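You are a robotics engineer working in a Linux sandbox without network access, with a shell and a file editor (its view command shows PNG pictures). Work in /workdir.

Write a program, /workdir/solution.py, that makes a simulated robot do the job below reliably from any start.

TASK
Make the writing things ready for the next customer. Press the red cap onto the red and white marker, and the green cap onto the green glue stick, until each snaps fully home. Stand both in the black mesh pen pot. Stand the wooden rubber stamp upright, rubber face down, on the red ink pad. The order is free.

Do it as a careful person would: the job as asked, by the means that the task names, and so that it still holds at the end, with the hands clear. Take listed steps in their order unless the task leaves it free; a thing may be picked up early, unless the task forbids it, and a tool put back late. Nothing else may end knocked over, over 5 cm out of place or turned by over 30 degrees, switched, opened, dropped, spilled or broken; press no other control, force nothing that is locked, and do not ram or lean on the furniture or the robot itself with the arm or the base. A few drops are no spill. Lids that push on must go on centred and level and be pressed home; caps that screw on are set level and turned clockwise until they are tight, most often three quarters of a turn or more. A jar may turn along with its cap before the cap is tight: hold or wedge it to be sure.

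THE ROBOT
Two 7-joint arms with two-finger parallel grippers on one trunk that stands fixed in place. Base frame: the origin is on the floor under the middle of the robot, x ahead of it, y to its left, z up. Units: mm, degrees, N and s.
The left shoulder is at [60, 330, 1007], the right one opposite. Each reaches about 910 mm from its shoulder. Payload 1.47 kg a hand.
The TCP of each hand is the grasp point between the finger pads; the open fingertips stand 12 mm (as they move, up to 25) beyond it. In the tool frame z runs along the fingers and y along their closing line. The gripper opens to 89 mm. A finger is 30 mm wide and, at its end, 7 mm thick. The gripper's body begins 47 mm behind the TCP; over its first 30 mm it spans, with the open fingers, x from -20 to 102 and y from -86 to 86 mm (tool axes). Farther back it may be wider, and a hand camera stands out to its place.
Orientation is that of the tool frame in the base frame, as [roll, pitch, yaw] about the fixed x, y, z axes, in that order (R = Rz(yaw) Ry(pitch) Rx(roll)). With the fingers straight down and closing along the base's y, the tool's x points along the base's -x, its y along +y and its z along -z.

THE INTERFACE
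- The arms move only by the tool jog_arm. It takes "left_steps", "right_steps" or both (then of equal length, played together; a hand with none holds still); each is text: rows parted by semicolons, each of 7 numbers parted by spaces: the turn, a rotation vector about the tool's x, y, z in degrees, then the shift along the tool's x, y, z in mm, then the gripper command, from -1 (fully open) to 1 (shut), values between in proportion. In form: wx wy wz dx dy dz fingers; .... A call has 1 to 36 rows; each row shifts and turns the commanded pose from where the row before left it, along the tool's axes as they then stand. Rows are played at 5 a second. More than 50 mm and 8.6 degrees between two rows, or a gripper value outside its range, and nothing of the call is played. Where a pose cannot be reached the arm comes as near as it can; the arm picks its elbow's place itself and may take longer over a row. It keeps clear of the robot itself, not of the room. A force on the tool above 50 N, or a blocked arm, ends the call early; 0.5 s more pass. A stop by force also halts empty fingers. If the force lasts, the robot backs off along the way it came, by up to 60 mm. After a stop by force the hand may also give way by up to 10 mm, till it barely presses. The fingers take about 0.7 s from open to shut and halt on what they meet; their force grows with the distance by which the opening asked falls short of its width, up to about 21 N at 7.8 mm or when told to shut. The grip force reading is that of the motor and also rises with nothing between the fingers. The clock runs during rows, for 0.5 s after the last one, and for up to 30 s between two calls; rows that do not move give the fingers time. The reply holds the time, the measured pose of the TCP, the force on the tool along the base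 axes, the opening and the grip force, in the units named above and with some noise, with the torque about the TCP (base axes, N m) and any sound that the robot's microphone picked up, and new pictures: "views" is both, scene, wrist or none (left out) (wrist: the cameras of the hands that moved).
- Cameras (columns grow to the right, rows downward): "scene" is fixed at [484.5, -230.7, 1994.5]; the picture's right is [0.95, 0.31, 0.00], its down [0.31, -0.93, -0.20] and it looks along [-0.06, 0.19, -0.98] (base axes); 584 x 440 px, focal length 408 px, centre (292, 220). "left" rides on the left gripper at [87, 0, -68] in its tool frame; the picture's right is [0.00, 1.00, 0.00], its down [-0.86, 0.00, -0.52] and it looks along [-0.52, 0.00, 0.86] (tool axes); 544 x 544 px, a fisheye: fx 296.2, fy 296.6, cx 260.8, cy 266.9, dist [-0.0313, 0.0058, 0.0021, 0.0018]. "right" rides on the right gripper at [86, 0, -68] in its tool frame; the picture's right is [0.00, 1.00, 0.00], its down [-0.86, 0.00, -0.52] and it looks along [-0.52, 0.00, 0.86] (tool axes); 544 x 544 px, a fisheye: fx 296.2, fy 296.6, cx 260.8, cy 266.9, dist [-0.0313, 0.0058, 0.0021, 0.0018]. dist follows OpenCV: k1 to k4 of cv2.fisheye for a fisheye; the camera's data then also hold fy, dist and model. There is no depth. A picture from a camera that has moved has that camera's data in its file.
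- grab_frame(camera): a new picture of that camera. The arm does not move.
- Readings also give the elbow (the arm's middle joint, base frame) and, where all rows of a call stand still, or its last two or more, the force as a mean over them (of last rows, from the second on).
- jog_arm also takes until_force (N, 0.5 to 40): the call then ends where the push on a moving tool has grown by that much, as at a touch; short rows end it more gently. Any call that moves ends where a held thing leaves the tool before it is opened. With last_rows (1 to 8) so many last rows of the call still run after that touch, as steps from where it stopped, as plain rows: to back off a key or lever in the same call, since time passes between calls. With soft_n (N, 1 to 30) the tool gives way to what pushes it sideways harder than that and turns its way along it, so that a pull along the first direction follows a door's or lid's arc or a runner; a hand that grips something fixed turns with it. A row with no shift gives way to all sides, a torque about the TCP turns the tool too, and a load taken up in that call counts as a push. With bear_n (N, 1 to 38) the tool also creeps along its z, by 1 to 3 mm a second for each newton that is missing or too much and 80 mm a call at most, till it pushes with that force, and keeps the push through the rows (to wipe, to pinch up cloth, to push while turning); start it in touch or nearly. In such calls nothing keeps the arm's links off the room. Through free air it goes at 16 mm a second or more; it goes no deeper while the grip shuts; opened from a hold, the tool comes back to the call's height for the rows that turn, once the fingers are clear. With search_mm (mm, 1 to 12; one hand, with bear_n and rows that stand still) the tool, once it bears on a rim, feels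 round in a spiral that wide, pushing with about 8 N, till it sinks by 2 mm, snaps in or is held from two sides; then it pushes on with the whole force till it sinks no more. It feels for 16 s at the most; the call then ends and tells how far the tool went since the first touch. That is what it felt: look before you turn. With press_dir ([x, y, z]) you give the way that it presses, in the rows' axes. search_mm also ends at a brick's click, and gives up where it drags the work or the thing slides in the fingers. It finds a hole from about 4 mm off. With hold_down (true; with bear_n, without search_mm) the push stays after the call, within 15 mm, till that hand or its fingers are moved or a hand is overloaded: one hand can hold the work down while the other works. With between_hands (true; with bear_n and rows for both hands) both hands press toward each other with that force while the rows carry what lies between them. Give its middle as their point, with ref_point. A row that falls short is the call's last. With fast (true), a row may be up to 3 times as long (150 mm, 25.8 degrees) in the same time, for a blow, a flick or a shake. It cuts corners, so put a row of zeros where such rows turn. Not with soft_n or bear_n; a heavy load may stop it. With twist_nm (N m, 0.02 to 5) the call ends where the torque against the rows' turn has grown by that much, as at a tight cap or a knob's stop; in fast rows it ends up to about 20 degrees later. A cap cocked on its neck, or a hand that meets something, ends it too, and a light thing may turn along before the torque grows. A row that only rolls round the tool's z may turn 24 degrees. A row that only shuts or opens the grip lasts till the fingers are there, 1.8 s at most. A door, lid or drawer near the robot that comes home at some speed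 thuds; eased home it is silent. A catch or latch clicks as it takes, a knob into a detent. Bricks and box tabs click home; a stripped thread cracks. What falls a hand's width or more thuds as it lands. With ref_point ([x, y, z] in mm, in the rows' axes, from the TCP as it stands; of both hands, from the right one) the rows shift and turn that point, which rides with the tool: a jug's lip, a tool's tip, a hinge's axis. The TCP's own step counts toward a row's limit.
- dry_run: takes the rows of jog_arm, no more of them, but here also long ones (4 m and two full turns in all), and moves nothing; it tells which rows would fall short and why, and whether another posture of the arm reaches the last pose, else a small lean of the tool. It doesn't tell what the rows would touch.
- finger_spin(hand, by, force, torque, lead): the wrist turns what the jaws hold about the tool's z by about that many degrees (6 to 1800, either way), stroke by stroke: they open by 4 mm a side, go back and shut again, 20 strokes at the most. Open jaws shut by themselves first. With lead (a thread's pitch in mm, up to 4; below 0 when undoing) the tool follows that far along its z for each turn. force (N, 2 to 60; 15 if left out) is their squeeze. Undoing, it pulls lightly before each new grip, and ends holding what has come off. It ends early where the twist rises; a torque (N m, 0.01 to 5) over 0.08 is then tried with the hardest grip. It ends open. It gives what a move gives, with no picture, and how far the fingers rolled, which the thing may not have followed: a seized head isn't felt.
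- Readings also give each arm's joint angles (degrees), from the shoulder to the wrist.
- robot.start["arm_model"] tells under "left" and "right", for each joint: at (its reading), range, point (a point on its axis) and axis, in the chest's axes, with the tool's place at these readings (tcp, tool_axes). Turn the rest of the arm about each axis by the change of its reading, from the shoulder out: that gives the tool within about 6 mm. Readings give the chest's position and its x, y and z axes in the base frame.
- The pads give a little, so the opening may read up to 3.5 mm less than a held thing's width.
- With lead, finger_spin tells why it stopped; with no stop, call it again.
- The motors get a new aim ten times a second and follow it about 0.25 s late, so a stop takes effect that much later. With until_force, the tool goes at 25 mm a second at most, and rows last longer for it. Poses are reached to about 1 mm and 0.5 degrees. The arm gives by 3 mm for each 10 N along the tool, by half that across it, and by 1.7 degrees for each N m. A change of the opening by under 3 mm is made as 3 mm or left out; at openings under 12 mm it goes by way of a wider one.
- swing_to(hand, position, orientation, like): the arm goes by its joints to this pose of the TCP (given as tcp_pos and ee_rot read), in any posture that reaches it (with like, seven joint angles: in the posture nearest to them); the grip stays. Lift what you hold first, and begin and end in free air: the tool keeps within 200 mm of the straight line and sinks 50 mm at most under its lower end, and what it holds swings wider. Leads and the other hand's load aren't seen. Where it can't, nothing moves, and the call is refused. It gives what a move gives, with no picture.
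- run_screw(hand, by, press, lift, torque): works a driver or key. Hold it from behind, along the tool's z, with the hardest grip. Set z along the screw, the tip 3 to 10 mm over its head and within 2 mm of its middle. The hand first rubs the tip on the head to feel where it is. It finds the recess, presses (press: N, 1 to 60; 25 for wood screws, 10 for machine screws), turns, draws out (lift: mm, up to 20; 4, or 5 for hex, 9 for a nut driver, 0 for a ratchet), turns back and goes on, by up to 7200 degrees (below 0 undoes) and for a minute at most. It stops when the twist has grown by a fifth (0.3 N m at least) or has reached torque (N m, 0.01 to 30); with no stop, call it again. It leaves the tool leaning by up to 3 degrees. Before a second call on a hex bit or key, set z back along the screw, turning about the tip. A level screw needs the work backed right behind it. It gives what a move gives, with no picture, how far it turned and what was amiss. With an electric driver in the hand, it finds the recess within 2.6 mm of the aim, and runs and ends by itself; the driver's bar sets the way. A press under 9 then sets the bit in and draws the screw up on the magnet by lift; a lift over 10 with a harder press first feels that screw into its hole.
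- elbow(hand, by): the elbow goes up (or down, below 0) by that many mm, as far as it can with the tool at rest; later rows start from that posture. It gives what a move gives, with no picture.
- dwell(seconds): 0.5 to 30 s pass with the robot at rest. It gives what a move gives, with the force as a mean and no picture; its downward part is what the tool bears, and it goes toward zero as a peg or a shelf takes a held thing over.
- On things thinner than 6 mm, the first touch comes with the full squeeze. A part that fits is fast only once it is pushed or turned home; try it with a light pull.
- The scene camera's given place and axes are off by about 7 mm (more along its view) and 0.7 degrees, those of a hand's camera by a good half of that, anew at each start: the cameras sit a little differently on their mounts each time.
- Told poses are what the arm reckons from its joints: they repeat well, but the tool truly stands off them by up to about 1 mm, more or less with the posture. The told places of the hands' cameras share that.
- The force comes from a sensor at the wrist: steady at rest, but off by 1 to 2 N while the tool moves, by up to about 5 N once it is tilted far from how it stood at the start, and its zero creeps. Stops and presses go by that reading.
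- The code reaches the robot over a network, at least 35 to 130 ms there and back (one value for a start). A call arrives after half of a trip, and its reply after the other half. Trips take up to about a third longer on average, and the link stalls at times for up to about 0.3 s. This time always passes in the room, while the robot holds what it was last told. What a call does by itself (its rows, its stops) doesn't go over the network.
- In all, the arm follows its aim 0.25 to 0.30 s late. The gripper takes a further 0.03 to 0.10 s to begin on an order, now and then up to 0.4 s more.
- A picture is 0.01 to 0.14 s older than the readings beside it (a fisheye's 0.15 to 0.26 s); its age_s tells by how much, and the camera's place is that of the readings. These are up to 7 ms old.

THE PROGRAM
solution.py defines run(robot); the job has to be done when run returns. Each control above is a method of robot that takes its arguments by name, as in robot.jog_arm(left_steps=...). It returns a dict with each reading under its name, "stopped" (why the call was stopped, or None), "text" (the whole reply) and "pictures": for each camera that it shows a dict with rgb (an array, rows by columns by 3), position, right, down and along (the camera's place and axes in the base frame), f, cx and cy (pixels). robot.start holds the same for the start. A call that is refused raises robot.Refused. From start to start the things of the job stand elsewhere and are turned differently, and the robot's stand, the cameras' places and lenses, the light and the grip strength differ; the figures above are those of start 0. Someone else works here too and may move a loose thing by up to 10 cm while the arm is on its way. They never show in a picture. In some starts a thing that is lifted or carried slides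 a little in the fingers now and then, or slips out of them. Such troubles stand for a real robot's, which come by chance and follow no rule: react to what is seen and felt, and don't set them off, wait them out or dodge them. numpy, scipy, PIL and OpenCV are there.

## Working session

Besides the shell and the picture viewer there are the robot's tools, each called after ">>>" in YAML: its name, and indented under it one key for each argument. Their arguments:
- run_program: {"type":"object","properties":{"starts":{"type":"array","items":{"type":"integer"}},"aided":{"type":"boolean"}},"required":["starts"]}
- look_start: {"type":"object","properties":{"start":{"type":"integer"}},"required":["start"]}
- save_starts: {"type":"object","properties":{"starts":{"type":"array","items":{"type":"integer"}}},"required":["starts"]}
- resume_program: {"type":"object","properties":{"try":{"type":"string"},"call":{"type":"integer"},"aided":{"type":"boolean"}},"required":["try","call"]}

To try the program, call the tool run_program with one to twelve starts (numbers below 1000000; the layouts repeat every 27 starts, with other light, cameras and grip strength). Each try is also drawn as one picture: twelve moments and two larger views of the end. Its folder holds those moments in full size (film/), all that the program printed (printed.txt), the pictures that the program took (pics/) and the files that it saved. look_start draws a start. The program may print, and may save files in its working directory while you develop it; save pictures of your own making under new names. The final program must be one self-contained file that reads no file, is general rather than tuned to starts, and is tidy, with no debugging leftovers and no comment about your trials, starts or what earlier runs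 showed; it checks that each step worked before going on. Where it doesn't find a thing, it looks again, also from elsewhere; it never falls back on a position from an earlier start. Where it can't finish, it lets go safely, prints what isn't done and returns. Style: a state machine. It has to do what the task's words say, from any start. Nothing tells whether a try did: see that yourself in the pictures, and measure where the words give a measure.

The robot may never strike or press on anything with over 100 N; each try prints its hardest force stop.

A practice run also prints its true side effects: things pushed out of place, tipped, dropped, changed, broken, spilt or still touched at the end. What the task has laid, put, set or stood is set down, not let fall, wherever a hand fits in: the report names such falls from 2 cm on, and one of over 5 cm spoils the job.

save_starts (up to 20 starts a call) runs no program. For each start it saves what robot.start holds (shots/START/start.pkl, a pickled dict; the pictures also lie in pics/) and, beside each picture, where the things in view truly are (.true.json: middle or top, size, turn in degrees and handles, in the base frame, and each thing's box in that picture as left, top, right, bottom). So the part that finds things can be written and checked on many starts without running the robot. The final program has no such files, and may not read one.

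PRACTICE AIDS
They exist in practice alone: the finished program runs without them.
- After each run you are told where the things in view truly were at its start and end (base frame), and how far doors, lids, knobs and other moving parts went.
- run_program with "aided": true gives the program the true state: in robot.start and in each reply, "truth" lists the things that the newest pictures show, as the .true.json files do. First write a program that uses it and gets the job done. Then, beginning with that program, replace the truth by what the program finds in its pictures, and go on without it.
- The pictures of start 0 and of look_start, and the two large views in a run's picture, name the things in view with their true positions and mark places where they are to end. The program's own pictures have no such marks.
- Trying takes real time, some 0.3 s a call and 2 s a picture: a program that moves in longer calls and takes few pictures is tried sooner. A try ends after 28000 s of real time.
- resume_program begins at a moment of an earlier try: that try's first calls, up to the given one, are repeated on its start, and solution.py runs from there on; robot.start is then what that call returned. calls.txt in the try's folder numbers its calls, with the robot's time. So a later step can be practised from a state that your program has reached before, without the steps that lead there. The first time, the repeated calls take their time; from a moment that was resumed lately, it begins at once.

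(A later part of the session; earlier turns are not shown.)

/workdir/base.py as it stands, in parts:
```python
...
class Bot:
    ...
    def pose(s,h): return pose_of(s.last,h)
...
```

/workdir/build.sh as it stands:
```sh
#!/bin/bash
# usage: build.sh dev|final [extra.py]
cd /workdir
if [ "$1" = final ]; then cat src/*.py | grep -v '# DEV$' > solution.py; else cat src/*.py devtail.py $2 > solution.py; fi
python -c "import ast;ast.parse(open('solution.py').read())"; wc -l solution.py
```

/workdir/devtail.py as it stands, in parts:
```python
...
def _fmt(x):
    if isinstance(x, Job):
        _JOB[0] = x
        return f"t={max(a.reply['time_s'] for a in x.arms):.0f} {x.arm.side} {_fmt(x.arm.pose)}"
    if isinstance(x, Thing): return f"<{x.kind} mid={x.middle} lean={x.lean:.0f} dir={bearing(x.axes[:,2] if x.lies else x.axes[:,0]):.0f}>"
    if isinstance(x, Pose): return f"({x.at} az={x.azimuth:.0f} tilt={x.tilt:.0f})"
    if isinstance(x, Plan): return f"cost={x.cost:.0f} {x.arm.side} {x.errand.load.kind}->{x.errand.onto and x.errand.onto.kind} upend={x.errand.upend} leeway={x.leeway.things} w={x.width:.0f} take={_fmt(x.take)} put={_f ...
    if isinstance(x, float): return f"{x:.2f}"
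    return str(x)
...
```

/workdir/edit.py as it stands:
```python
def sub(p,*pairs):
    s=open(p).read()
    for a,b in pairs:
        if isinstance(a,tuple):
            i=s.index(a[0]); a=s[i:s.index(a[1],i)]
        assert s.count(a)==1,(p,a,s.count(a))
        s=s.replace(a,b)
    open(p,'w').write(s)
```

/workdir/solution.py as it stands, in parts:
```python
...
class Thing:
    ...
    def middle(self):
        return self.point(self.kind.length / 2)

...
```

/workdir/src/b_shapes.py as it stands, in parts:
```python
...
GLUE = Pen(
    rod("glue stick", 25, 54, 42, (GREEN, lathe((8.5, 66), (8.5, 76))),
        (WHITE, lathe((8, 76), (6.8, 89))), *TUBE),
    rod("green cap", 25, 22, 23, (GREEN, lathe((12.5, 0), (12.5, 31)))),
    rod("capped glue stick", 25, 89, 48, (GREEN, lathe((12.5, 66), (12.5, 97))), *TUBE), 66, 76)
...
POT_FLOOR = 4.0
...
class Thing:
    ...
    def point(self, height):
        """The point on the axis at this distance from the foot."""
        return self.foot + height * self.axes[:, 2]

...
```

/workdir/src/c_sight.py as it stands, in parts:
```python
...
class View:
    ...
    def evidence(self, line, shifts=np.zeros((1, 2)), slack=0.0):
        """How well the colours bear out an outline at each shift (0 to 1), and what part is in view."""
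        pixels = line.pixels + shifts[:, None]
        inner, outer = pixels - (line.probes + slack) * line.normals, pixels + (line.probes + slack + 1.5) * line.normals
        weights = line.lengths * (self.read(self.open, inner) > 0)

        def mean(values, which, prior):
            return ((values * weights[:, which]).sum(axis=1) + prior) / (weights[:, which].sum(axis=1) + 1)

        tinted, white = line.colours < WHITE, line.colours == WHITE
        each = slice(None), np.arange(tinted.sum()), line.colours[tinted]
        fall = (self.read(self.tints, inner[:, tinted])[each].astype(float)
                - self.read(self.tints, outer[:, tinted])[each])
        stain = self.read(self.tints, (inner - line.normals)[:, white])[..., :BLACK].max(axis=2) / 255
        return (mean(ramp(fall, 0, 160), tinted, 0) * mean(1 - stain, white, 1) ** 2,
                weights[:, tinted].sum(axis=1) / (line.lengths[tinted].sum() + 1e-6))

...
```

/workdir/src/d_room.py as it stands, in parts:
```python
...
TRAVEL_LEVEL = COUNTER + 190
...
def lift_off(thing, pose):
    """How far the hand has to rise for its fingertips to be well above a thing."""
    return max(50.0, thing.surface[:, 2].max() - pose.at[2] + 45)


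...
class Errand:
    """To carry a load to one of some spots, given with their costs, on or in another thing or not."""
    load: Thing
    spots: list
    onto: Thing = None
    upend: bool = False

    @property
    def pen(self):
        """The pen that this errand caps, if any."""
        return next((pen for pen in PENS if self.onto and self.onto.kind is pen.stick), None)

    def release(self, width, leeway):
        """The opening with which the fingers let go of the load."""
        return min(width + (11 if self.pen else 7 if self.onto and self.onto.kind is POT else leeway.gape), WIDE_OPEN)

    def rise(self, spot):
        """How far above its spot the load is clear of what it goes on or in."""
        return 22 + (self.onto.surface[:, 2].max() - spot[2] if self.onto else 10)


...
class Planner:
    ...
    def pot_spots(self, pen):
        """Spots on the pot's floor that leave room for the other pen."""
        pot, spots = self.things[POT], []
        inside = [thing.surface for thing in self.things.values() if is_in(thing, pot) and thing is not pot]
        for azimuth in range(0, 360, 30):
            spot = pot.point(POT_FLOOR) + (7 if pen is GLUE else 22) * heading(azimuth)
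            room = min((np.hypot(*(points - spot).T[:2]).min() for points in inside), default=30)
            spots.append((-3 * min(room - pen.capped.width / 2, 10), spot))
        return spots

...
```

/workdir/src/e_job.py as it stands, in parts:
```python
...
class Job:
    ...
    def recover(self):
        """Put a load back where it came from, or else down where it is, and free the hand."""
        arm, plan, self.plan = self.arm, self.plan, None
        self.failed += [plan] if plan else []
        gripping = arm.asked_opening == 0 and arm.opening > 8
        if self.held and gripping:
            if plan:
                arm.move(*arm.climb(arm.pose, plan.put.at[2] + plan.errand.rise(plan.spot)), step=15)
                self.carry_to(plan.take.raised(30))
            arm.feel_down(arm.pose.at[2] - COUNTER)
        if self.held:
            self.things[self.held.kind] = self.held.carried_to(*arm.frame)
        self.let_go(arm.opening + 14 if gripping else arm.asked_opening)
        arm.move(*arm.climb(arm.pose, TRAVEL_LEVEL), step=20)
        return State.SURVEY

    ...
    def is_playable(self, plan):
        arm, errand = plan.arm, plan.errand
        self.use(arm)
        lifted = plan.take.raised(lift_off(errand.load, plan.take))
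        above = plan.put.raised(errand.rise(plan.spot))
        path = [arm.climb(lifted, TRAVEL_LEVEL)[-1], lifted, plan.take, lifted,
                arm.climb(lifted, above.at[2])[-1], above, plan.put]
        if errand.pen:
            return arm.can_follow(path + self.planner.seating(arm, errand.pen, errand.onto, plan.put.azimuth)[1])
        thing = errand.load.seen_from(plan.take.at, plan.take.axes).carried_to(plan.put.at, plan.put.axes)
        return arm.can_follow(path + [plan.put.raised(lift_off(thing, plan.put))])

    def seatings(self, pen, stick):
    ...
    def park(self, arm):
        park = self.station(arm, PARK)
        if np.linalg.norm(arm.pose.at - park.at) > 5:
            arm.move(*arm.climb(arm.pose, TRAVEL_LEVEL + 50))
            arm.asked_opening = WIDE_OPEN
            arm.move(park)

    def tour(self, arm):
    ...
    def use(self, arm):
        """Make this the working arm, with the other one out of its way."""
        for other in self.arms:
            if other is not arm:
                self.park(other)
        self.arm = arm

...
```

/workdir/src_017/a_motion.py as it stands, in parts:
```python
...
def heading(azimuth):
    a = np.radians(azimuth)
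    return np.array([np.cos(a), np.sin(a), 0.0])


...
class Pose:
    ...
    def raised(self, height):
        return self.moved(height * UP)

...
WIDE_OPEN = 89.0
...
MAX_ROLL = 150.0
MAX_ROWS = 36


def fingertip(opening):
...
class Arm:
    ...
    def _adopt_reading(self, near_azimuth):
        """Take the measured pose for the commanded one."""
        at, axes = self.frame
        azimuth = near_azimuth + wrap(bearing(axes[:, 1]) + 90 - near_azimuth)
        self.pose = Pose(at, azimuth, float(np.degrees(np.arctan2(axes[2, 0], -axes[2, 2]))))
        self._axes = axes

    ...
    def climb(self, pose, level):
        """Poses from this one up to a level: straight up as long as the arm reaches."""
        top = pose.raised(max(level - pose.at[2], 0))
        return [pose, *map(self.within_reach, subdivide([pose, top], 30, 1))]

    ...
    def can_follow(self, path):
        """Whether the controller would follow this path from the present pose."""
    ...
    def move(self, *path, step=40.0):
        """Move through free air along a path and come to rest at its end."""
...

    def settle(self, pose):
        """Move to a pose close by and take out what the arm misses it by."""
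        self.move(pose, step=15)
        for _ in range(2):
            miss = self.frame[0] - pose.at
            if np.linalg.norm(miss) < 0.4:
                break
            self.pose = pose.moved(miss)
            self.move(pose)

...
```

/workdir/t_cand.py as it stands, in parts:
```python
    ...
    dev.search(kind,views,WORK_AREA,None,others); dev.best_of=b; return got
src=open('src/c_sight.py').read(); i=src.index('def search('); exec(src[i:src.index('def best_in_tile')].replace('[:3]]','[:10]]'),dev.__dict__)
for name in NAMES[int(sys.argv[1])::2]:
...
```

```bash
cd /workdir; rm -rf src_031; cp -r src src_031
python3 - <<'EOF'
from edit import sub
sub('src/a_motion.py',
('''MAX_ROWS = 36
''','''MAX_ROWS = 36
EASY_POSTURE = [0, -40, 0, 115, 0, 75, 0]  # joint angles with the elbow up and nothing twisted
'''),
('''    @property
    def fingertips(self):''','''    @property
    def is_twisted(self):
        """Whether the shoulder has turned over, so that its first joint may soon be at its end."""
        return abs(self.reply[self.side + "_joint angles"][0]) > 110

    @property
    def fingertips(self):'''),
('''    def settle(self, pose):''','''    def swing(self, pose):
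        """Go to a pose by the joints, which untwists the arm."""
        angles = Rotation.from_matrix(pose.axes).as_euler("xyz", degrees=True)
        self.reply = self.robot.swing_to(hand=self.side, position=pose.at.tolist(),
                                         orientation=angles.tolist(), like=EASY_POSTURE)
        self._adopt_reading(pose.azimuth)

    def rise(self, level, step=40.0):
        """Bring the empty hand up to a level."""
        path = self.climb(self.pose, level)
        if self.is_twisted and not self.can_follow(path):
            self.swing(path[-1])
        else:
            self.move(*path, step=step)

    def settle(self, pose):'''))
sub('src/e_job.py',
('''        arm.move(*arm.climb(arm.pose, TRAVEL_LEVEL), step=20)
''','''        arm.rise(TRAVEL_LEVEL, step=20)
'''),
('''            arm.move(*arm.climb(arm.pose, TRAVEL_LEVEL + 50))
            arm.asked_opening = WIDE_OPEN
            arm.move(park)
''','''            arm.rise(TRAVEL_LEVEL + 50)
            arm.asked_opening = WIDE_OPEN
            arm.move(park)
        if arm.is_twisted:
            with contextlib.suppress(self.robot.Refused):
                arm.swing(park)
'''),
('''        """Make this the working arm, with the other one out of its way."""
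        for other in self.arms:
            if other is not arm:
''','''        """Make this the working arm, untwisted and with the other one out of its way."""
        for other in self.arms:
            if other is not arm or other.is_twisted:
'''),
('''        return arm.can_follow(path + [plan.put.raised(lift_off(thing, plan.put))])
''','''        clear = plan.put.raised(lift_off(thing, plan.put))
        return arm.can_follow(path + [clear, arm.climb(clear, TRAVEL_LEVEL)[-1]])
'''))
sub('src/d_room.py',
('''        for azimuth in range(0, 360, 30):
            spot = pot.point(POT_FLOOR) + (7 if pen is GLUE else 22) * heading(azimuth)
''','''        for azimuth, radius in itertools.product(range(0, 360, 30), (7, 13) if pen is GLUE else (22,)):
            spot = pot.point(POT_FLOOR) + radius * heading(azimuth)
'''))
sub('devtail.py',
('''{x.arm.side} {_fmt(x.arm.pose)}"''','''{x.arm.side} {_fmt(x.arm.pose)} q={np.round(x.arm.reply[x.arm.side + '_joint angles']).astype(int)}"'''))
EOF
sed -n '/def pot_spots/,/return spots/p' src/d_room.py; ./build.sh dev
```

```text
    def pot_spots(self, pen):
        """Spots on the pot's floor that leave room for the other pen."""
        pot, spots = self.things[POT], []
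        inside = [thing.surface for thing in self.things.values() if is_in(thing, pot) and thing is not pot]
        for azimuth, radius in itertools.product(range(0, 360, 30), (7, 13) if pen is GLUE else (22,)):
            spot = pot.point(POT_FLOOR) + radius * heading(azimuth)
            room = min((np.hypot(*(points - spot).T[:2]).min() for points in inside), default=30)
            spots.append((-3 * min(room - pen.capped.width / 2, 10), spot))
        return spots
1757 solution.py
```

>>> resume_program:
  try: "031_start68"
  call: 107

```text
start 68: the program ran to its end; ended at 643 s after 252 calls; force stops 0; side effects: none; picture: runs/034_start68/film.png
truly, at the start (base frame, mm): marker middle [387.0, 150.0, 919.0], turned -90.0 degrees; pen pot middle [410.0, -72.0, 959.0], turned 66.0 degrees; glue stick middle [519.0, -334.0, 954.0], turned -28.0 degrees; rubber stamp middle [720.0, -168.0, 949.0], turned 37.0 degrees; ink pad middle [600.0, -21.0, 917.0], turned 26.0 degrees; glue stick cap middle [380.0, -200.0, 925.0], turned -90.0 degrees; marker cap middle [370.0, 250.0, 932.0], turned -90.0 degrees; ink pad lid middle [569.0, 44.0, 936.0], turned to 150.0 degrees (shut 0.0, open 150.0)
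truly, at the end (base frame, mm): marker middle [391.0, -82.0, 977.0], turned -45.0 degrees; pen pot middle [410.0, -72.0, 959.0], turned 66.0 degrees; glue stick middle [418.0, -67.0, 958.0], turned 9.0 degrees; rubber stamp middle [600.0, -20.0, 963.0], turned 15.0 degrees; ink pad middle [600.0, -21.0, 917.0], turned 26.0 degrees; box lid middle [625.0, 460.0, 1005.0], turned -86.0 degrees; bell plunger middle [610.0, -360.0, 966.0], slid to -0.0 (shut 0.0, open 4.0); gift box middle [625.0, 460.0, 958.0], turned -86.0 degrees; desk bell middle [610.0, -360.0, 933.0], turned -90.0 degrees; gift card middle [590.0, 310.0, 910.0], turned -88.0 degrees; marker cap middle [391.0, -82.0, 1027.0], turned 139.0 degrees; glue stick cap middle [418.0, -67.0, 996.0], turned -164.0 degrees
truly, parts that move: ink pad lid turns from 0 (shut) to 150 (open) degrees: 150 at the start, 150 to 150 on the way, 150 at the end; bell plunger slides from 0 (shut) to 4 (open) mm: -0 at the start, -0 to -0 on the way, -0 at the end; candy scale tare button slides from 0 (shut) to 2 (open) mm: -0 at the start, -0 to -0 on the way, -0 at the end; toy car front wheels turns from 0 (shut) to 360 (open) degrees: -0 at the start, -0 to -0 on the way, -0 at the end; spray bottle trigger turns from 0 (shut) to 20 (open) degrees: -0 at the start, -0 to -0 on the way, -0 at the end; top right unit drawer slides from 0 (shut) to 475 (open) mm: 0 at the start, 0 to 0 on the way, 0 at the end; second right unit drawer slides from 0 (shut) to 475 (open) mm: 0 at the start, 0 to 0 on the way, 0 at the end
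The writing things are ready.
```

```bash
cd /workdir; grep -E '^[A-Z]' runs/034_start68/out.txt | cut -c1-160; grep -v -E 'jog_arm|dwell|grab' runs/034_start68/calls.txt | head -20
```

```text
SURVEY t=224 left ([ 398.6  430.6 1249.6] az=15 tilt=31) q=[-23 -41   3 116   5  74  -6]
CHOOSE t=271 left ([ 400.  430. 1250.] az=15 tilt=31) q=[-22 -41   2 116   4  73  -5]
TAKE t=271 right ([ 400. -430. 1250.] az=-15 tilt=31) q=[  2 -42 -10 116 -11  74   8]
CARRY t=320 right ([ 486.3 -223.8 1033. ] az=14 tilt=0) q=[ 15  -8  -1 114   0  73   0]
SET_DOWN t=329 right ([ 599.9  -21.1 1050.7] az=75 tilt=0) q=[ 24  33   9  58  -5  89 -43]
CHOOSE t=338 right ([ 599.9  -21.1 1047. ] az=75 tilt=0) q=[ 24  32  10  60  -5  88 -42]
TAKE t=338 right ([ 599.9  -21.1 1047. ] az=75 tilt=0) q=[ 24  32  10  60  -5  88 -42]
CARRY t=358 right ([ 379.8 -200.1  994. ] az=22 tilt=0) q=[ 16 -26   5 137   2  68  -2]
SET_DOWN t=368 right ([ 518.9 -334.7 1054.7] az=-91 tilt=0) q=[ -6  -4   5 107   1  77  89]
SEAT t=372 right ([ 518.9 -334.7 1021.2] az=-91 tilt=0) q=[ -6  -4   5 112   1  72  89]
PRESS t=383 right ([ 518.9 -334.6  990. ] az=-1 tilt=0) q=[ -4  -3   3 116   0  67   0]
CHOOSE t=397 right ([ 518.9 -334.6 1053.5] az=-1 tilt=0) q=[ -4  -4   3 107   0  77   0]
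TAKE t=397 right ([ 518.9 -334.6 1053.5] az=-1 tilt=0) q=[ -4  -4   3 107   0  77   0]
CARRY t=417 right ([ 518.6 -334.1 1061. ] az=-1 tilt=0) q=[ -4  -4   3 106   0  78   0]
SET_DOWN t=427 right ([ 416.3  -67.9 1130.9] az=36 tilt=0) q=[14 -6 21 96  2 89 -2]
CHOOSE t=439 right ([ 416.3  -67.9 1064.9] az=36 tilt=0) q=[ 14  -8  21 109   3  78  -2]
TAKE t=439 right ([ 416.3  -67.9 1064.9] az=36 tilt=0) q=[ 14  -8  21 109   3  78  -2]
CARRY t=460 right ([380.9 150.  989.4] az=0 tilt=45) q=[ 23  15  51 111 -65  62 105]
SET_DOWN t=470 right ([ 375.2  148.  1011.1] az=145 tilt=-45) q=[ 40  37  51  78 -65 105 -55]
CHOOSE t=480 right ([ 375.2  148.  1100. ] az=145 tilt=0) q=[ 16  35  68  65 -32  98 -70]
TAKE t=488 left ([ 400.  430. 1250.] az=15 tilt=31) q=[-22 -41   2 116   4  73  -5]
CARRY t=507 left ([ 369.9  249.7 1002. ] az=-15 tilt=0) q=[ -7 -33  18 139  10  72  -9]
SET_DOWN t=517 left ([ 391.4  137.7 1100.9] az=-120 tilt=0) q=[ 17 -18  11 113   3  85 -93]
SEAT t=522 left ([ 391.4  137.7 1053.4] az=-120 tilt=0) q=[ 17 -19  11 121   3  78 -94]
PRESS t=534 left ([ 391.3  137.5 1014. ] az=-30 tilt=0) q=[  3 -20  24 127   8  72  -8]
CHOOSE t=550 left ([ 391.3  137.5 1091.5] az=-30 tilt=0) q=[  3 -20  22 115   7  84  -7]
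TAKE t=556 right ([ 400. -430. 1250.] az=-15 tilt=31) q=[-64 -47  21 115  31  82 -27]
CARRY t=576 right ([ 392.2  136.6 1090. ] az=55 tilt=0) q=[-81 -44  97  66  45 102 -24]
SET_DOWN t=586 right ([ 390.7  -82.4 1159.2] az=37 tilt=0) q=[-55 -37  60  94  32 104 -29]
CHOOSE t=598 right ([ 390.7  -82.4 1094. ] az=37 tilt=0) q=[-51 -41  60 107  35  96 -31]
SURVEY t=598 right ([ 390.7  -82.4 1094. ] az=37 tilt=0) q=[-51 -41  60 107  35  96 -31]
CHOOSE t=643 right ([ 400. -430. 1250.] az=-15 tilt=31) q=[-60 -46  20 115  28  81 -25]
REPORT t=643 right ([ 400. -430. 1250.] az=-15 tilt=31) q=[-60 -46  20 115  28  81 -25]
PRINT The writing things are ready.
33 84.7 s dry_run
83 188.0 s dry_run
108 224.2 s dry_run
109 227.8 s swing_to
139 301.2 s dry_run
166 338.5 s dry_run
205 400.4 s dry_run
230 440.0 s dry_run
260 488.5 s dry_run
303 556.5 s dry_run
```

```bash
cd /workdir; python3 - <<'EOF'
from edit import sub
sub('src/a_motion.py',
('''    def is_twisted(self):
        """Whether the shoulder has turned over, so that its first joint may soon be at its end."""
        return abs(self.reply[self.side + "_joint angles"][0]) > 110
''','''    def twist(self):
        """How far the shoulder's first joint is from its middle."""
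        return abs(self.reply[self.side + "_joint angles"][0])
'''),
('''nothing twisted
''','''nothing twisted
TURNED_OVER = 110.0  # the twist from which the shoulder may soon be at its end
'''),
('if self.is_twisted and not','if self.twist > TURNED_OVER and not'))
sub('src/e_job.py',
('        if arm.is_twisted:','        if arm.twist > 45:'),
('or other.is_twisted:','or other.twist > TURNED_OVER:'))
EOF
./build.sh final; grep -n 'trace\|DEV' solution.py; awk 'length>120{print FILENAME": "FNR}' solution.py
```

```text
1715 solution.py
273:        cosine = np.clip((np.trace(axes.T @ pose.axes) - 1) / 2, -1, 1)
solution.py: 670
```

```bash
cd /workdir; sed -n 670p solution.py; python3 - <<'EOF'
from edit import sub
sub('src/c_sight.py',
('''        inner, outer = pixels - (line.probes + slack) * line.normals, pixels + (line.probes + slack + 1.5) * line.normals
''','''        probes = line.probes + slack
        inner, outer = pixels - probes * line.normals, pixels + (probes + 1.5) * line.normals
'''))
EOF
./build.sh dev
```

```text
        inner, outer = pixels - (line.probes + slack) * line.normals, pixels + (line.probes + slack + 1.5) * line.normals
1759 solution.py
```

>>> run_program:
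  starts: [72,73,74,75,76,77,78,79,80,81,82,83]

```text
start 72: the program ran to its end; ended at 424 s after 255 calls; force stops 0; side effects: none; picture: runs/035_start72/film.png
truly, at the start (base frame, mm): marker middle [437.0, 200.0, 919.0], turned -90.0 degrees; pen pot middle [400.0, -6.0, 959.0], turned -154.0 degrees; glue stick middle [552.0, -246.0, 954.0], turned -70.0 degrees; rubber stamp middle [883.0, -168.0, 949.0], turned -39.0 degrees; ink pad middle [765.0, -17.0, 917.0], turned -103.0 degrees; glue stick cap middle [430.0, -150.0, 925.0], turned -90.0 degrees; marker cap middle [420.0, 300.0, 932.0], turned -90.0 degrees
truly, at the end (base frame, mm): marker middle [389.0, -26.0, 977.0], turned 20.0 degrees; pen pot middle [400.0, -6.0, 959.0], turned -154.0 degrees; glue stick middle [405.0, 1.0, 958.0], turned -19.0 degrees; rubber stamp middle [764.0, -16.0, 963.0], turned -71.0 degrees; ink pad middle [765.0, -17.0, 917.0], turned -103.0 degrees; box lid middle [675.0, 510.0, 1005.0], turned -86.0 degrees; bell plunger middle [660.0, -310.0, 966.0], slid to -0.0 (shut 0.0, open 4.0); gift box middle [675.0, 510.0, 958.0], turned -86.0 degrees; gift card middle [640.0, 360.0, 910.0], turned -88.0 degrees; desk bell middle [660.0, -310.0, 933.0], turned -90.0 degrees
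truly, parts that move: bell plunger slides from 0 (shut) to 4 (open) mm: -0 at the start, -0 to -0 on the way, -0 at the end; candy scale tare button slides from 0 (shut) to 2 (open) mm: -0 at the start, -0 to -0 on the way, -0 at the end; ink pad lid turns from 0 (shut) to 150 (open) degrees: 150 at the start, 150 to 150 on the way, 150 at the end; spray bottle trigger turns from 0 (shut) to 20 (open) degrees: -0 at the start, -0 to -0 on the way, -0 at the end; top right unit drawer slides from 0 (shut) to 475 (open) mm: 0 at the start, 0 to 0 on the way, 0 at the end
The writing things are ready.

start 73: the program ran to its end; ended at 410 s after 249 calls; force stops 0; side effects: none; picture: runs/035_start73/film.png
truly, at the start (base frame, mm): marker middle [487.0, 150.0, 919.0], turned -90.0 degrees; pen pot middle [579.0, 34.0, 959.0], turned 68.0 degrees; glue stick middle [419.0, -107.0, 954.0], turned 0.0 degrees; rubber stamp middle [806.0, -286.0, 949.0], turned 179.0 degrees; ink pad middle [782.0, -24.0, 917.0], turned -92.0 degrees; marker cap middle [470.0, 250.0, 932.0], turned -90.0 degrees; glue stick cap middle [480.0, -200.0, 925.0], turned -90.0 degrees
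truly, at the end (base frame, mm): marker middle [562.0, 43.0, 977.0], turned 100.0 degrees; pen pot middle [579.0, 34.0, 959.0], turned 68.0 degrees; glue stick middle [588.0, 28.0, 958.0], turned 21.0 degrees; rubber stamp middle [781.0, -24.0, 963.0], turned -101.0 degrees; ink pad middle [782.0, -24.0, 917.0], turned -92.0 degrees; box lid middle [725.0, 460.0, 1005.0], turned -86.0 degrees; bell plunger middle [710.0, -360.0, 966.0], slid to -0.0 (shut 0.0, open 4.0); gift box middle [725.0, 460.0, 958.0], turned -86.0 degrees
truly, parts that move: bell plunger slides from 0 (shut) to 4 (open) mm: -0 at the start, -0 to -0 on the way, -0 at the end; candy scale tare button slides from 0 (shut) to 2 (open) mm: -0 at the start, -0 to -0 on the way, -0 at the end; toy car front wheels turns from 0 (shut) to 360 (open) degrees: -0 at the start, -0 to -0 on the way, -0 at the end; ink pad lid turns from 0 (shut) to 150 (open) degrees: 150 at the start, 150 to 150 on the way, 150 at the end; top right unit drawer slides from 0 (shut) to 475 (open) mm: 0 at the start, 0 to 0 on the way, 0 at the end; spray bottle trigger turns from 0 (shut) to 20 (open) degrees: -0 at the start, -0 to -0 on the way, -0 at the end
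The writing things are ready.

start 74: the program ran to its end; ended at 954 s after 592 calls; force stops 0; side effects: none; picture: runs/035_start74/film.png
truly, at the start (base frame, mm): marker middle [437.0, 150.0, 919.0], turned -90.0 degrees; pen pot middle [406.0, 62.0, 959.0], turned -146.0 degrees; glue stick middle [519.0, 58.0, 954.0], turned 35.0 degrees; rubber stamp middle [789.0, -244.0, 949.0], turned -42.0 degrees; ink pad middle [672.0, -70.0, 917.0], turned 7.0 degrees; marker cap middle [420.0, 250.0, 932.0], turned -90.0 degrees; glue stick cap middle [430.0, -200.0, 925.0], turned -90.0 degrees; scribbled gift card middle [645.0, 180.0, 910.0], turned -102.0 degrees; ink pad lid middle [663.0, 2.0, 936.0], turned to 150.0 degrees (shut 0.0, open 150.0); receipt card middle [655.0, -160.0, 910.0], turned -94.0 degrees; gift card middle [640.0, 310.0, 910.0], turned -88.0 degrees
truly, at the end (base frame, mm): marker middle [389.0, 51.0, 977.0], turned 35.0 degrees; pen pot middle [406.0, 62.0, 959.0], turned -146.0 degrees; glue stick middle [414.0, 65.0, 958.0], turned 28.0 degrees; rubber stamp middle [672.0, -71.0, 963.0], turned 5.0 degrees; ink pad middle [672.0, -70.0, 917.0], turned 7.0 degrees; box lid middle [675.0, 460.0, 1005.0], turned -86.0 degrees; bell plunger middle [660.0, -360.0, 966.0], slid to -0.0 (shut 0.0, open 4.0); gift box middle [675.0, 460.0, 958.0], turned -86.0 degrees; desk bell middle [660.0, -360.0, 933.0], turned -90.0 degrees; gift card middle [640.0, 310.0, 910.0], turned -88.0 degrees; marker cap middle [389.0, 51.0, 1027.0], turned 31.0 degrees; glue stick cap middle [414.0, 65.0, 996.0], turned -168.0 degrees
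truly, parts that move: ink pad lid turns from 0 (shut) to 150 (open) degrees: 150 at the start, 150 to 150 on the way, 150 at the end; bell plunger slides from 0 (shut) to 4 (open) mm: -0 at the start, -0 to -0 on the way, -0 at the end; candy scale tare button slides from 0 (shut) to 2 (open) mm: -0 at the start, -0 to -0 on the way, -0 at the end; toy car front wheels turns from 0 (shut) to 360 (open) degrees: -0 at the start, -0 to -0 on the way, -0 at the end; toy car rear wheels turns from 0 (shut) to 360 (open) degrees: -0 at the start, -0 to -0 on the way, -0 at the end; top right unit drawer slides from 0 (shut) to 475 (open) mm: 0 at the start, 0 to 0 on the way, 0 at the end; spray bottle trigger turns from 0 (shut) to 20 (open) degrees: -0 at the start, -0 to -0 on the way, -0 at the end
Starting over from a fresh look: the marker is not where it was.
Starting over from a fresh look: the left arm stopped: stopped in row 9 (left hand): the held thing left the tool; the commanded pose is now the measured one.
Starting over from a fresh look: the left arm stopped: stopped in row 6 (left hand): the held thing left the tool; the commanded pose is now the measured one.
Starting over from a fresh look: the left arm stopped: stopped in row 31 (left hand): the held thing left the tool; the commanded pose is now the measured one.
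Starting over from a fresh look: the left arm stopped: stopped in row 22 (left hand): the held thing left the tool; the commanded pose is now the measured one.
The writing things are ready.

start 75: the program ran to its end; ended at 426 s after 255 calls; force stops 0; side effects: none; picture: runs/035_start75/film.png
truly, at the start (base frame, mm): marker middle [437.0, 150.0, 919.0], turned -90.0 degrees; pen pot middle [388.0, -47.0, 959.0], turned -49.0 degrees; glue stick middle [495.0, -287.0, 954.0], turned 30.0 degrees; rubber stamp middle [678.0, -32.0, 949.0], turned 156.0 degrees; ink pad middle [616.0, 66.0, 917.0], turned 97.0 degrees; marker cap middle [420.0, 250.0, 932.0], turned -90.0 degrees; ink pad lid middle [544.0, 57.0, 936.0], turned to 150.0 degrees (shut 0.0, open 150.0); glue stick cap middle [430.0, -200.0, 925.0], turned -90.0 degrees; scribbled gift card middle [645.0, 180.0, 910.0], turned -102.0 degrees
truly, at the end (base frame, mm): marker middle [377.0, -65.0, 977.0], turned -168.0 degrees; pen pot middle [388.0, -47.0, 959.0], turned -49.0 degrees; glue stick middle [391.0, -40.0, 958.0], turned 81.0 degrees; rubber stamp middle [616.0, 65.0, 963.0], turned 102.0 degrees; ink pad middle [616.0, 66.0, 917.0], turned 97.0 degrees; box lid middle [675.0, 460.0, 1005.0], turned -86.0 degrees; bell plunger middle [660.0, -360.0, 966.0], slid to -0.0 (shut 0.0, open 4.0); gift box middle [675.0, 460.0, 958.0], turned -86.0 degrees; desk bell middle [660.0, -360.0, 933.0], turned -90.0 degrees; marker cap middle [377.0, -65.0, 1027.0], turned -178.0 degrees; gift card middle [640.0, 310.0, 910.0], turned -88.0 degrees
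truly, parts that move: ink pad lid turns from 0 (shut) to 150 (open) degrees: 150 at the start, 150 to 150 on the way, 150 at the end; bell plunger slides from 0 (shut) to 4 (open) mm: -0 at the start, -0 to -0 on the way, -0 at the end; candy scale tare button slides from 0 (shut) to 2 (open) mm: -0 at the start, -0 to -0 on the way, -0 at the end; toy car front wheels turns from 0 (shut) to 360 (open) degrees: -0 at the start, -0 to -0 on the way, -0 at the end
The writing things are ready.

start 76: the program ran to its end; ended at 405 s after 246 calls; force stops 0; side effects: none; picture: runs/035_start76/film.png
truly, at the start (base frame, mm): marker middle [487.0, 150.0, 919.0], turned -90.0 degrees; pen pot middle [579.0, 69.0, 959.0], turned 67.0 degrees; glue stick middle [578.0, -301.0, 954.0], turned -121.0 degrees; rubber stamp middle [614.0, -214.0, 949.0], turned -55.0 degrees; ink pad middle [689.0, -54.0, 917.0], turned 9.0 degrees; marker cap middle [470.0, 250.0, 932.0], turned -90.0 degrees; glue stick cap middle [480.0, -200.0, 925.0], turned -90.0 degrees; ink pad lid middle [677.0, 17.0, 936.0], turned to 150.0 degrees (shut 0.0, open 150.0); scribbled gift card middle [695.0, 180.0, 910.0], turned -102.0 degrees
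truly, at the end (base frame, mm): marker middle [561.0, 70.0, 977.0], turned 102.0 degrees; pen pot middle [580.0, 70.0, 959.0], turned 67.0 degrees; glue stick middle [590.0, 76.0, 958.0], turned -88.0 degrees; rubber stamp middle [690.0, -53.0, 963.0], turned 2.0 degrees; ink pad middle [689.0, -54.0, 917.0], turned 9.0 degrees; box lid middle [725.0, 460.0, 1005.0], turned -86.0 degrees; bell plunger middle [710.0, -360.0, 966.0], slid to -0.0 (shut 0.0, open 4.0); gift box middle [725.0, 460.0, 958.0], turned -86.0 degrees
truly, parts that move: ink pad lid turns from 0 (shut) to 150 (open) degrees: 150 at the start, 150 to 150 on the way, 150 at the end; bell plunger slides from 0 (shut) to 4 (open) mm: -0 at the start, -0 to -0 on the way, -0 at the end; candy scale tare button slides from 0 (shut) to 2 (open) mm: -0 at the start, -0 to -0 on the way, -0 at the end; top right unit drawer slides from 0 (shut) to 475 (open) mm: 0 at the start, 0 to 0 on the way, 0 at the end; second right unit drawer slides from 0 (shut) to 475 (open) mm: 0 at the start, 0 to 0 on the way, 0 at the end
The writing things are ready.

start 77: the program ran to its end; ended at 433 s after 253 calls; force stops 0; side effects: none; picture: runs/035_start77/film.png
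truly, at the start (base frame, mm): marker middle [437.0, 150.0, 919.0], turned -90.0 degrees; pen pot middle [466.0, 48.0, 959.0], turned -99.0 degrees; glue stick middle [535.0, -271.0, 954.0], turned -180.0 degrees; rubber stamp middle [793.0, -259.0, 949.0], turned -110.0 degrees; ink pad middle [773.0, -133.0, 917.0], turned 73.0 degrees; marker cap middle [420.0, 250.0, 932.0], turned -90.0 degrees; glue stick cap middle [430.0, -200.0, 925.0], turned -90.0 degrees
truly, at the end (base frame, mm): marker middle [486.0, 60.0, 978.0], turned -53.0 degrees; pen pot middle [466.0, 48.0, 959.0], turned -99.0 degrees; glue stick middle [462.0, 45.0, 958.0], turned -159.0 degrees; rubber stamp middle [774.0, -133.0, 963.0], turned -100.0 degrees; ink pad middle [773.0, -133.0, 917.0], turned 73.0 degrees; box lid middle [675.0, 460.0, 1005.0], turned -86.0 degrees; bell plunger middle [660.0, -360.0, 966.0], slid to -0.0 (shut 0.0, open 4.0); gift box middle [675.0, 460.0, 958.0], turned -86.0 degrees; desk bell middle [660.0, -360.0, 933.0], turned -90.0 degrees; gift card middle [640.0, 310.0, 910.0], turned -88.0 degrees; marker cap middle [486.0, 60.0, 1027.0], turned -143.0 degrees
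truly, parts that move: candy scale tare button slides from 0 (shut) to 2 (open) mm: -0 at the start, -0 to -0 on the way, -0 at the end; toy car front wheels turns from 0 (shut) to 360 (open) degrees: -0 at the start, -0 to -0 on the way, -0 at the end; bell plunger slides from 0 (shut) to 4 (open) mm: -0 at the start, -0 to -0 on the way, -0 at the end; ink pad lid turns from 0 (shut) to 150 (open) degrees: 150 at the start, 150 to 150 on the way, 150 at the end
The writing things are ready.

start 78: the program ran to its end; ended at 490 s after 273 calls; force stops 0; side effects: none; picture: runs/035_start78/film.png
truly, at the start (base frame, mm): marker middle [387.0, 100.0, 919.0], turned -90.0 degrees; pen pot middle [347.0, 22.0, 959.0], turned 121.0 degrees; glue stick middle [305.0, -79.0, 954.0], turned 89.0 degrees; rubber stamp middle [884.0, -211.0, 949.0], turned -5.0 degrees; ink pad middle [505.0, -157.0, 917.0], turned -131.0 degrees; glue stick cap middle [380.0, -250.0, 925.0], turned -90.0 degrees; ink pad lid middle [560.0, -204.0, 936.0], turned to 150.0 degrees (shut 0.0, open 150.0); marker cap middle [370.0, 200.0, 932.0], turned -90.0 degrees; receipt card middle [605.0, -210.0, 910.0], turned -94.0 degrees; bell plunger middle [610.0, -410.0, 966.0], slid to -0.0 (shut 0.0, open 4.0); desk bell middle [610.0, -410.0, 933.0], turned -90.0 degrees
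truly, at the end (base frame, mm): marker middle [328.0, 32.0, 977.0], turned -113.0 degrees; pen pot middle [345.0, 22.0, 959.0], turned 122.0 degrees; glue stick middle [354.0, 19.0, 958.0], turned 118.0 degrees; rubber stamp middle [505.0, -157.0, 963.0], turned 53.0 degrees; ink pad middle [505.0, -157.0, 917.0], turned -131.0 degrees; box lid middle [625.0, 410.0, 1005.0], turned -86.0 degrees; bell plunger middle [610.0, -410.0, 966.0], slid to -0.0 (shut 0.0, open 4.0); gift box middle [625.0, 410.0, 958.0], turned -86.0 degrees; desk bell middle [610.0, -410.0, 933.0], turned -90.0 degrees; ink pad lid middle [560.0, -204.0, 936.0], turned to 150.0 degrees (shut 0.0, open 150.0); gift card middle [590.0, 260.0, 910.0], turned -88.0 degrees
truly, parts that move: ink pad lid turns from 0 (shut) to 150 (open) degrees: 150 at the start, 150 to 150 on the way, 150 at the end; bell plunger slides from 0 (shut) to 4 (open) mm: -0 at the start, -0 to -0 on the way, -0 at the end; toy car front wheels turns from 0 (shut) to 360 (open) degrees: -0 at the start, -0 to -0 on the way, -0 at the end; candy scale tare button slides from 0 (shut) to 2 (open) mm: -0 at the start, -0 to -0 on the way, -0 at the end; spray bottle trigger turns from 0 (shut) to 20 (open) degrees: -0 at the start, -0 to -0 on the way, -0 at the end
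The writing things are ready.

start 79: the program ran to its end; ended at 426 s after 250 calls; force stops 0; side effects: none; picture: runs/035_start79/film.png
truly, at the start (base frame, mm): marker middle [387.0, 150.0, 919.0], turned -90.0 degrees; pen pot middle [354.0, -97.0, 959.0], turned -18.0 degrees; glue stick middle [394.0, -241.0, 954.0], turned 5.0 degrees; rubber stamp middle [621.0, 19.0, 949.0], turned -176.0 degrees; ink pad middle [523.0, -49.0, 917.0], turned -179.0 degrees; marker cap middle [370.0, 250.0, 932.0], turned -90.0 degrees; glue stick cap middle [380.0, -200.0, 925.0], turned -90.0 degrees; scribbled gift card middle [595.0, 180.0, 910.0], turned -102.0 degrees; ink pad lid middle [524.0, -121.0, 936.0], turned to 150.0 degrees (shut 0.0, open 150.0); gift card middle [590.0, 310.0, 910.0], turned -88.0 degrees; bell plunger middle [610.0, -360.0, 966.0], slid to -0.0 (shut 0.0, open 4.0); wrapped gift middle [715.0, 130.0, 940.0], turned -98.0 degrees; receipt card middle [605.0, -160.0, 910.0], turned -94.0 degrees
truly, at the end (base frame, mm): marker middle [338.0, -107.0, 977.0], turned 139.0 degrees; pen pot middle [354.0, -97.0, 959.0], turned -18.0 degrees; glue stick middle [362.0, -93.0, 958.0], turned 28.0 degrees; rubber stamp middle [524.0, -50.0, 963.0], turned 174.0 degrees; ink pad middle [523.0, -49.0, 917.0], turned -179.0 degrees; box lid middle [625.0, 460.0, 1005.0], turned -86.0 degrees; bell plunger middle [610.0, -360.0, 966.0], slid to -0.0 (shut 0.0, open 4.0); gift box middle [625.0, 460.0, 958.0], turned -86.0 degrees; desk bell middle [610.0, -360.0, 933.0], turned -90.0 degrees; marker cap middle [338.0, -107.0, 1027.0], turned 162.0 degrees; gift card middle [590.0, 310.0, 910.0], turned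 -88.0 degrees; glue stick cap middle [362.0, -93.0, 996.0], turned -78.0 degrees
truly, parts that move: ink pad lid turns from 0 (shut) to 150 (open) degrees: 150 at the start, 150 to 150 on the way, 150 at the end; bell plunger slides from 0 (shut) to 4 (open) mm: -0 at the start, -0 to -0 on the way, -0 at the end; candy scale tare button slides from 0 (shut) to 2 (open) mm: -0 at the start, -0 to -0 on the way, -0 at the end; toy car front wheels turns from 0 (shut) to 360 (open) degrees: -0 at the start, -0 to -0 on the way, -0 at the end; spray bottle trigger turns from 0 (shut) to 20 (open) degrees: -0 at the start, -0 to -0 on the way, -0 at the end
The writing things are ready.

start 80: the program ran to its end; ended at 419 s after 252 calls; force stops 0; side effects: none; picture: runs/035_start80/film.png
truly, at the start (base frame, mm): marker middle [487.0, 150.0, 919.0], turned -90.0 degrees; pen pot middle [584.0, -202.0, 959.0], turned -137.0 degrees; glue stick middle [550.0, -47.0, 954.0], turned 57.0 degrees; rubber stamp middle [842.0, -254.0, 949.0], turned -66.0 degrees; ink pad middle [648.0, 74.0, 917.0], turned 175.0 degrees; marker cap middle [470.0, 250.0, 932.0], turned -90.0 degrees; glue stick cap middle [480.0, -200.0, 925.0], turned -90.0 degrees; ink pad lid middle [641.0, 2.0, 936.0], turned to 150.0 degrees (shut 0.0, open 150.0)
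truly, at the end (base frame, mm): marker middle [567.0, -211.0, 977.0], turned 84.0 degrees; pen pot middle [584.0, -202.0, 959.0], turned -137.0 degrees; glue stick middle [592.0, -198.0, 958.0], turned 56.0 degrees; rubber stamp middle [650.0, 75.0, 963.0], turned -7.0 degrees; ink pad middle [648.0, 74.0, 917.0], turned 175.0 degrees; marker cap middle [567.0, -211.0, 1027.0], turned -119.0 degrees; glue stick cap middle [592.0, -198.0, 996.0], turned 59.0 degrees; box lid middle [725.0, 460.0, 1005.0], turned -86.0 degrees; bell plunger middle [710.0, -360.0, 966.0], slid to -0.0 (shut 0.0, open 4.0); gift box middle [725.0, 460.0, 958.0], turned -86.0 degrees
truly, parts that move: ink pad lid turns from 0 (shut) to 150 (open) degrees: 150 at the start, 150 to 150 on the way, 150 at the end; bell plunger slides from 0 (shut) to 4 (open) mm: -0 at the start, -0 to -0 on the way, -0 at the end; candy scale tare button slides from 0 (shut) to 2 (open) mm: -0 at the start, -0 to -0 on the way, -0 at the end; top right unit drawer slides from 0 (shut) to 475 (open) mm: 0 at the start, 0 to 0 on the way, 0 at the end
The writing things are ready.

start 81: the program ran to its end; ended at 423 s after 249 calls; force stops 0; side effects: none; picture: runs/035_start81/film.png
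truly, at the start (base frame, mm): marker middle [437.0, 100.0, 919.0], turned -90.0 degrees; pen pot middle [534.0, -28.0, 959.0], turned 27.0 degrees; glue stick middle [392.0, -68.0, 954.0], turned -23.0 degrees; rubber stamp middle [779.0, -328.0, 949.0], turned 176.0 degrees; ink pad middle [572.0, -282.0, 917.0], turned 165.0 degrees; glue stick cap middle [430.0, -250.0, 925.0], turned -90.0 degrees; marker cap middle [420.0, 200.0, 932.0], turned -90.0 degrees; ink pad lid middle [553.0, -352.0, 936.0], turned to 150.0 degrees (shut 0.0, open 150.0)
truly, at the end (base frame, mm): marker middle [554.0, -17.0, 977.0], turned -160.0 degrees; pen pot middle [534.0, -28.0, 959.0], turned 27.0 degrees; glue stick middle [529.0, -31.0, 958.0], turned -29.0 degrees; rubber stamp middle [573.0, -283.0, 963.0], turned 167.0 degrees; ink pad middle [572.0, -282.0, 917.0], turned 165.0 degrees; ink pad lid middle [553.0, -352.0, 936.0], turned to 150.0 degrees (shut 0.0, open 150.0); box lid middle [675.0, 410.0, 1005.0], turned -86.0 degrees; bell plunger middle [660.0, -410.0, 966.0], slid to -0.0 (shut 0.0, open 4.0); gift box middle [675.0, 410.0, 958.0], turned -86.0 degrees; desk bell middle [660.0, -410.0, 933.0], turned -90.0 degrees; gift card middle [640.0, 260.0, 910.0], turned -88.0 degrees
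truly, parts that move: ink pad lid turns from 0 (shut) to 150 (open) degrees: 150 at the start, 150 to 150 on the way, 150 at the end; bell plunger slides from 0 (shut) to 4 (open) mm: -0 at the start, -0 to -0 on the way, -0 at the end; toy car front wheels turns from 0 (shut) to 360 (open) degrees: -0 at the start, -0 to -0 on the way, -0 at the end; candy scale tare button slides from 0 (shut) to 2 (open) mm: -0 at the start, -0 to -0 on the way, -0 at the end
The writing things are ready.

start 82: the program ran to its end; ended at 413 s after 249 calls; force stops 0; side effects: none; picture: runs/035_start82/film.png
truly, at the start (base frame, mm): marker middle [487.0, 100.0, 919.0], turned -90.0 degrees; pen pot middle [596.0, -46.0, 959.0], turned -99.0 degrees; glue stick middle [572.0, -255.0, 954.0], turned 0.0 degrees; rubber stamp middle [895.0, -261.0, 949.0], turned -129.0 degrees; ink pad middle [767.0, -82.0, 917.0], turned 92.0 degrees; glue stick cap middle [480.0, -250.0, 925.0], turned -90.0 degrees; marker cap middle [470.0, 200.0, 932.0], turned -90.0 degrees
truly, at the end (base frame, mm): marker middle [579.0, -56.0, 977.0], turned -157.0 degrees; pen pot middle [596.0, -46.0, 959.0], turned -99.0 degrees; glue stick middle [604.0, -39.0, 958.0], turned 20.0 degrees; rubber stamp middle [766.0, -81.0, 963.0], turned -99.0 degrees; ink pad middle [767.0, -82.0, 917.0], turned 92.0 degrees; box lid middle [725.0, 410.0, 1005.0], turned -86.0 degrees; bell plunger middle [710.0, -410.0, 966.0], slid to -0.0 (shut 0.0, open 4.0); gift box middle [725.0, 410.0, 958.0], turned -86.0 degrees; desk bell middle [710.0, -410.0, 933.0], turned -90.0 degrees
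truly, parts that move: toy car front wheels turns from 0 (shut) to 360 (open) degrees: -0 at the start, -0 to -0 on the way, -0 at the end; ink pad lid turns from 0 (shut) to 150 (open) degrees: 150 at the start, 150 to 150 on the way, 150 at the end; bell plunger slides from 0 (shut) to 4 (open) mm: -0 at the start, -0 to -0 on the way, -0 at the end; top right unit drawer slides from 0 (shut) to 475 (open) mm: 0 at the start, 0 to 0 on the way, 0 at the end; spray bottle trigger turns from 0 (shut) to 20 (open) degrees: -0 at the start, -0 to -0 on the way, -0 at the end; candy scale tare button slides from 0 (shut) to 2 (open) mm: -0 at the start, -0 to -0 on the way, -0 at the end
The writing things are ready.

start 83: the program ran to its end; ended at 821 s after 474 calls; force stops 0; side effects: none; picture: runs/035_start83/film.png
truly, at the start (base frame, mm): marker middle [698.0, 222.0, 919.0], turned -135.0 degrees; pen pot middle [588.0, 78.0, 959.0], turned -177.0 degrees; glue stick middle [475.0, -106.0, 954.0], turned -167.0 degrees; rubber stamp middle [793.0, -409.0, 949.0], turned 138.0 degrees; ink pad middle [710.0, -62.0, 917.0], turned -11.0 degrees; bell plunger middle [495.0, -297.0, 966.0], slid to -0.0 (shut 0.0, open 4.0); desk bell middle [495.0, -297.0, 933.0], turned -135.0 degrees; glue stick cap middle [445.0, -21.0, 925.0], turned -135.0 degrees
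truly, at the end (base frame, mm): marker middle [571.0, 85.0, 977.0], turned 73.0 degrees; pen pot middle [589.0, 77.0, 959.0], turned -178.0 degrees; glue stick middle [597.0, 72.0, 958.0], turned -147.0 degrees; rubber stamp middle [711.0, -62.0, 963.0], turned 167.0 degrees; ink pad middle [710.0, -62.0, 917.0], turned -11.0 degrees; bell plunger middle [495.0, -297.0, 966.0], slid to -0.0 (shut 0.0, open 4.0); tumbler middle [580.0, -396.0, 956.0], turned -135.0 degrees; desk bell middle [495.0, -297.0, 933.0], turned -135.0 degrees; sponge middle [693.0, -467.0, 926.0]; marker cap middle [571.0, 85.0, 1027.0], turned -153.0 degrees
truly, parts that move: bell plunger slides from 0 (shut) to 4 (open) mm: -0 at the start, -0 to -0 on the way, -0 at the end; ink pad lid turns from 0 (shut) to 150 (open) degrees: 150 at the start, 150 to 150 on the way, 150 at the end; spray bottle trigger turns from 0 (shut) to 20 (open) degrees: -0 at the start, -0 to -0 on the way, -0 at the end; top right unit drawer slides from 0 (shut) to 475 (open) mm: 0 at the start, 0 to 0 on the way, 0 at the end; second right unit drawer slides from 0 (shut) to 475 (open) mm: 0 at the start, 0 to 0 on the way, 0 at the end
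Starting over from a fresh look: the left arm stopped: stopped in row 7 (left hand): the held thing left the tool; the commanded pose is now the measured one.
Starting over from a fresh look: the right arm fell short.
The writing things are ready.
```

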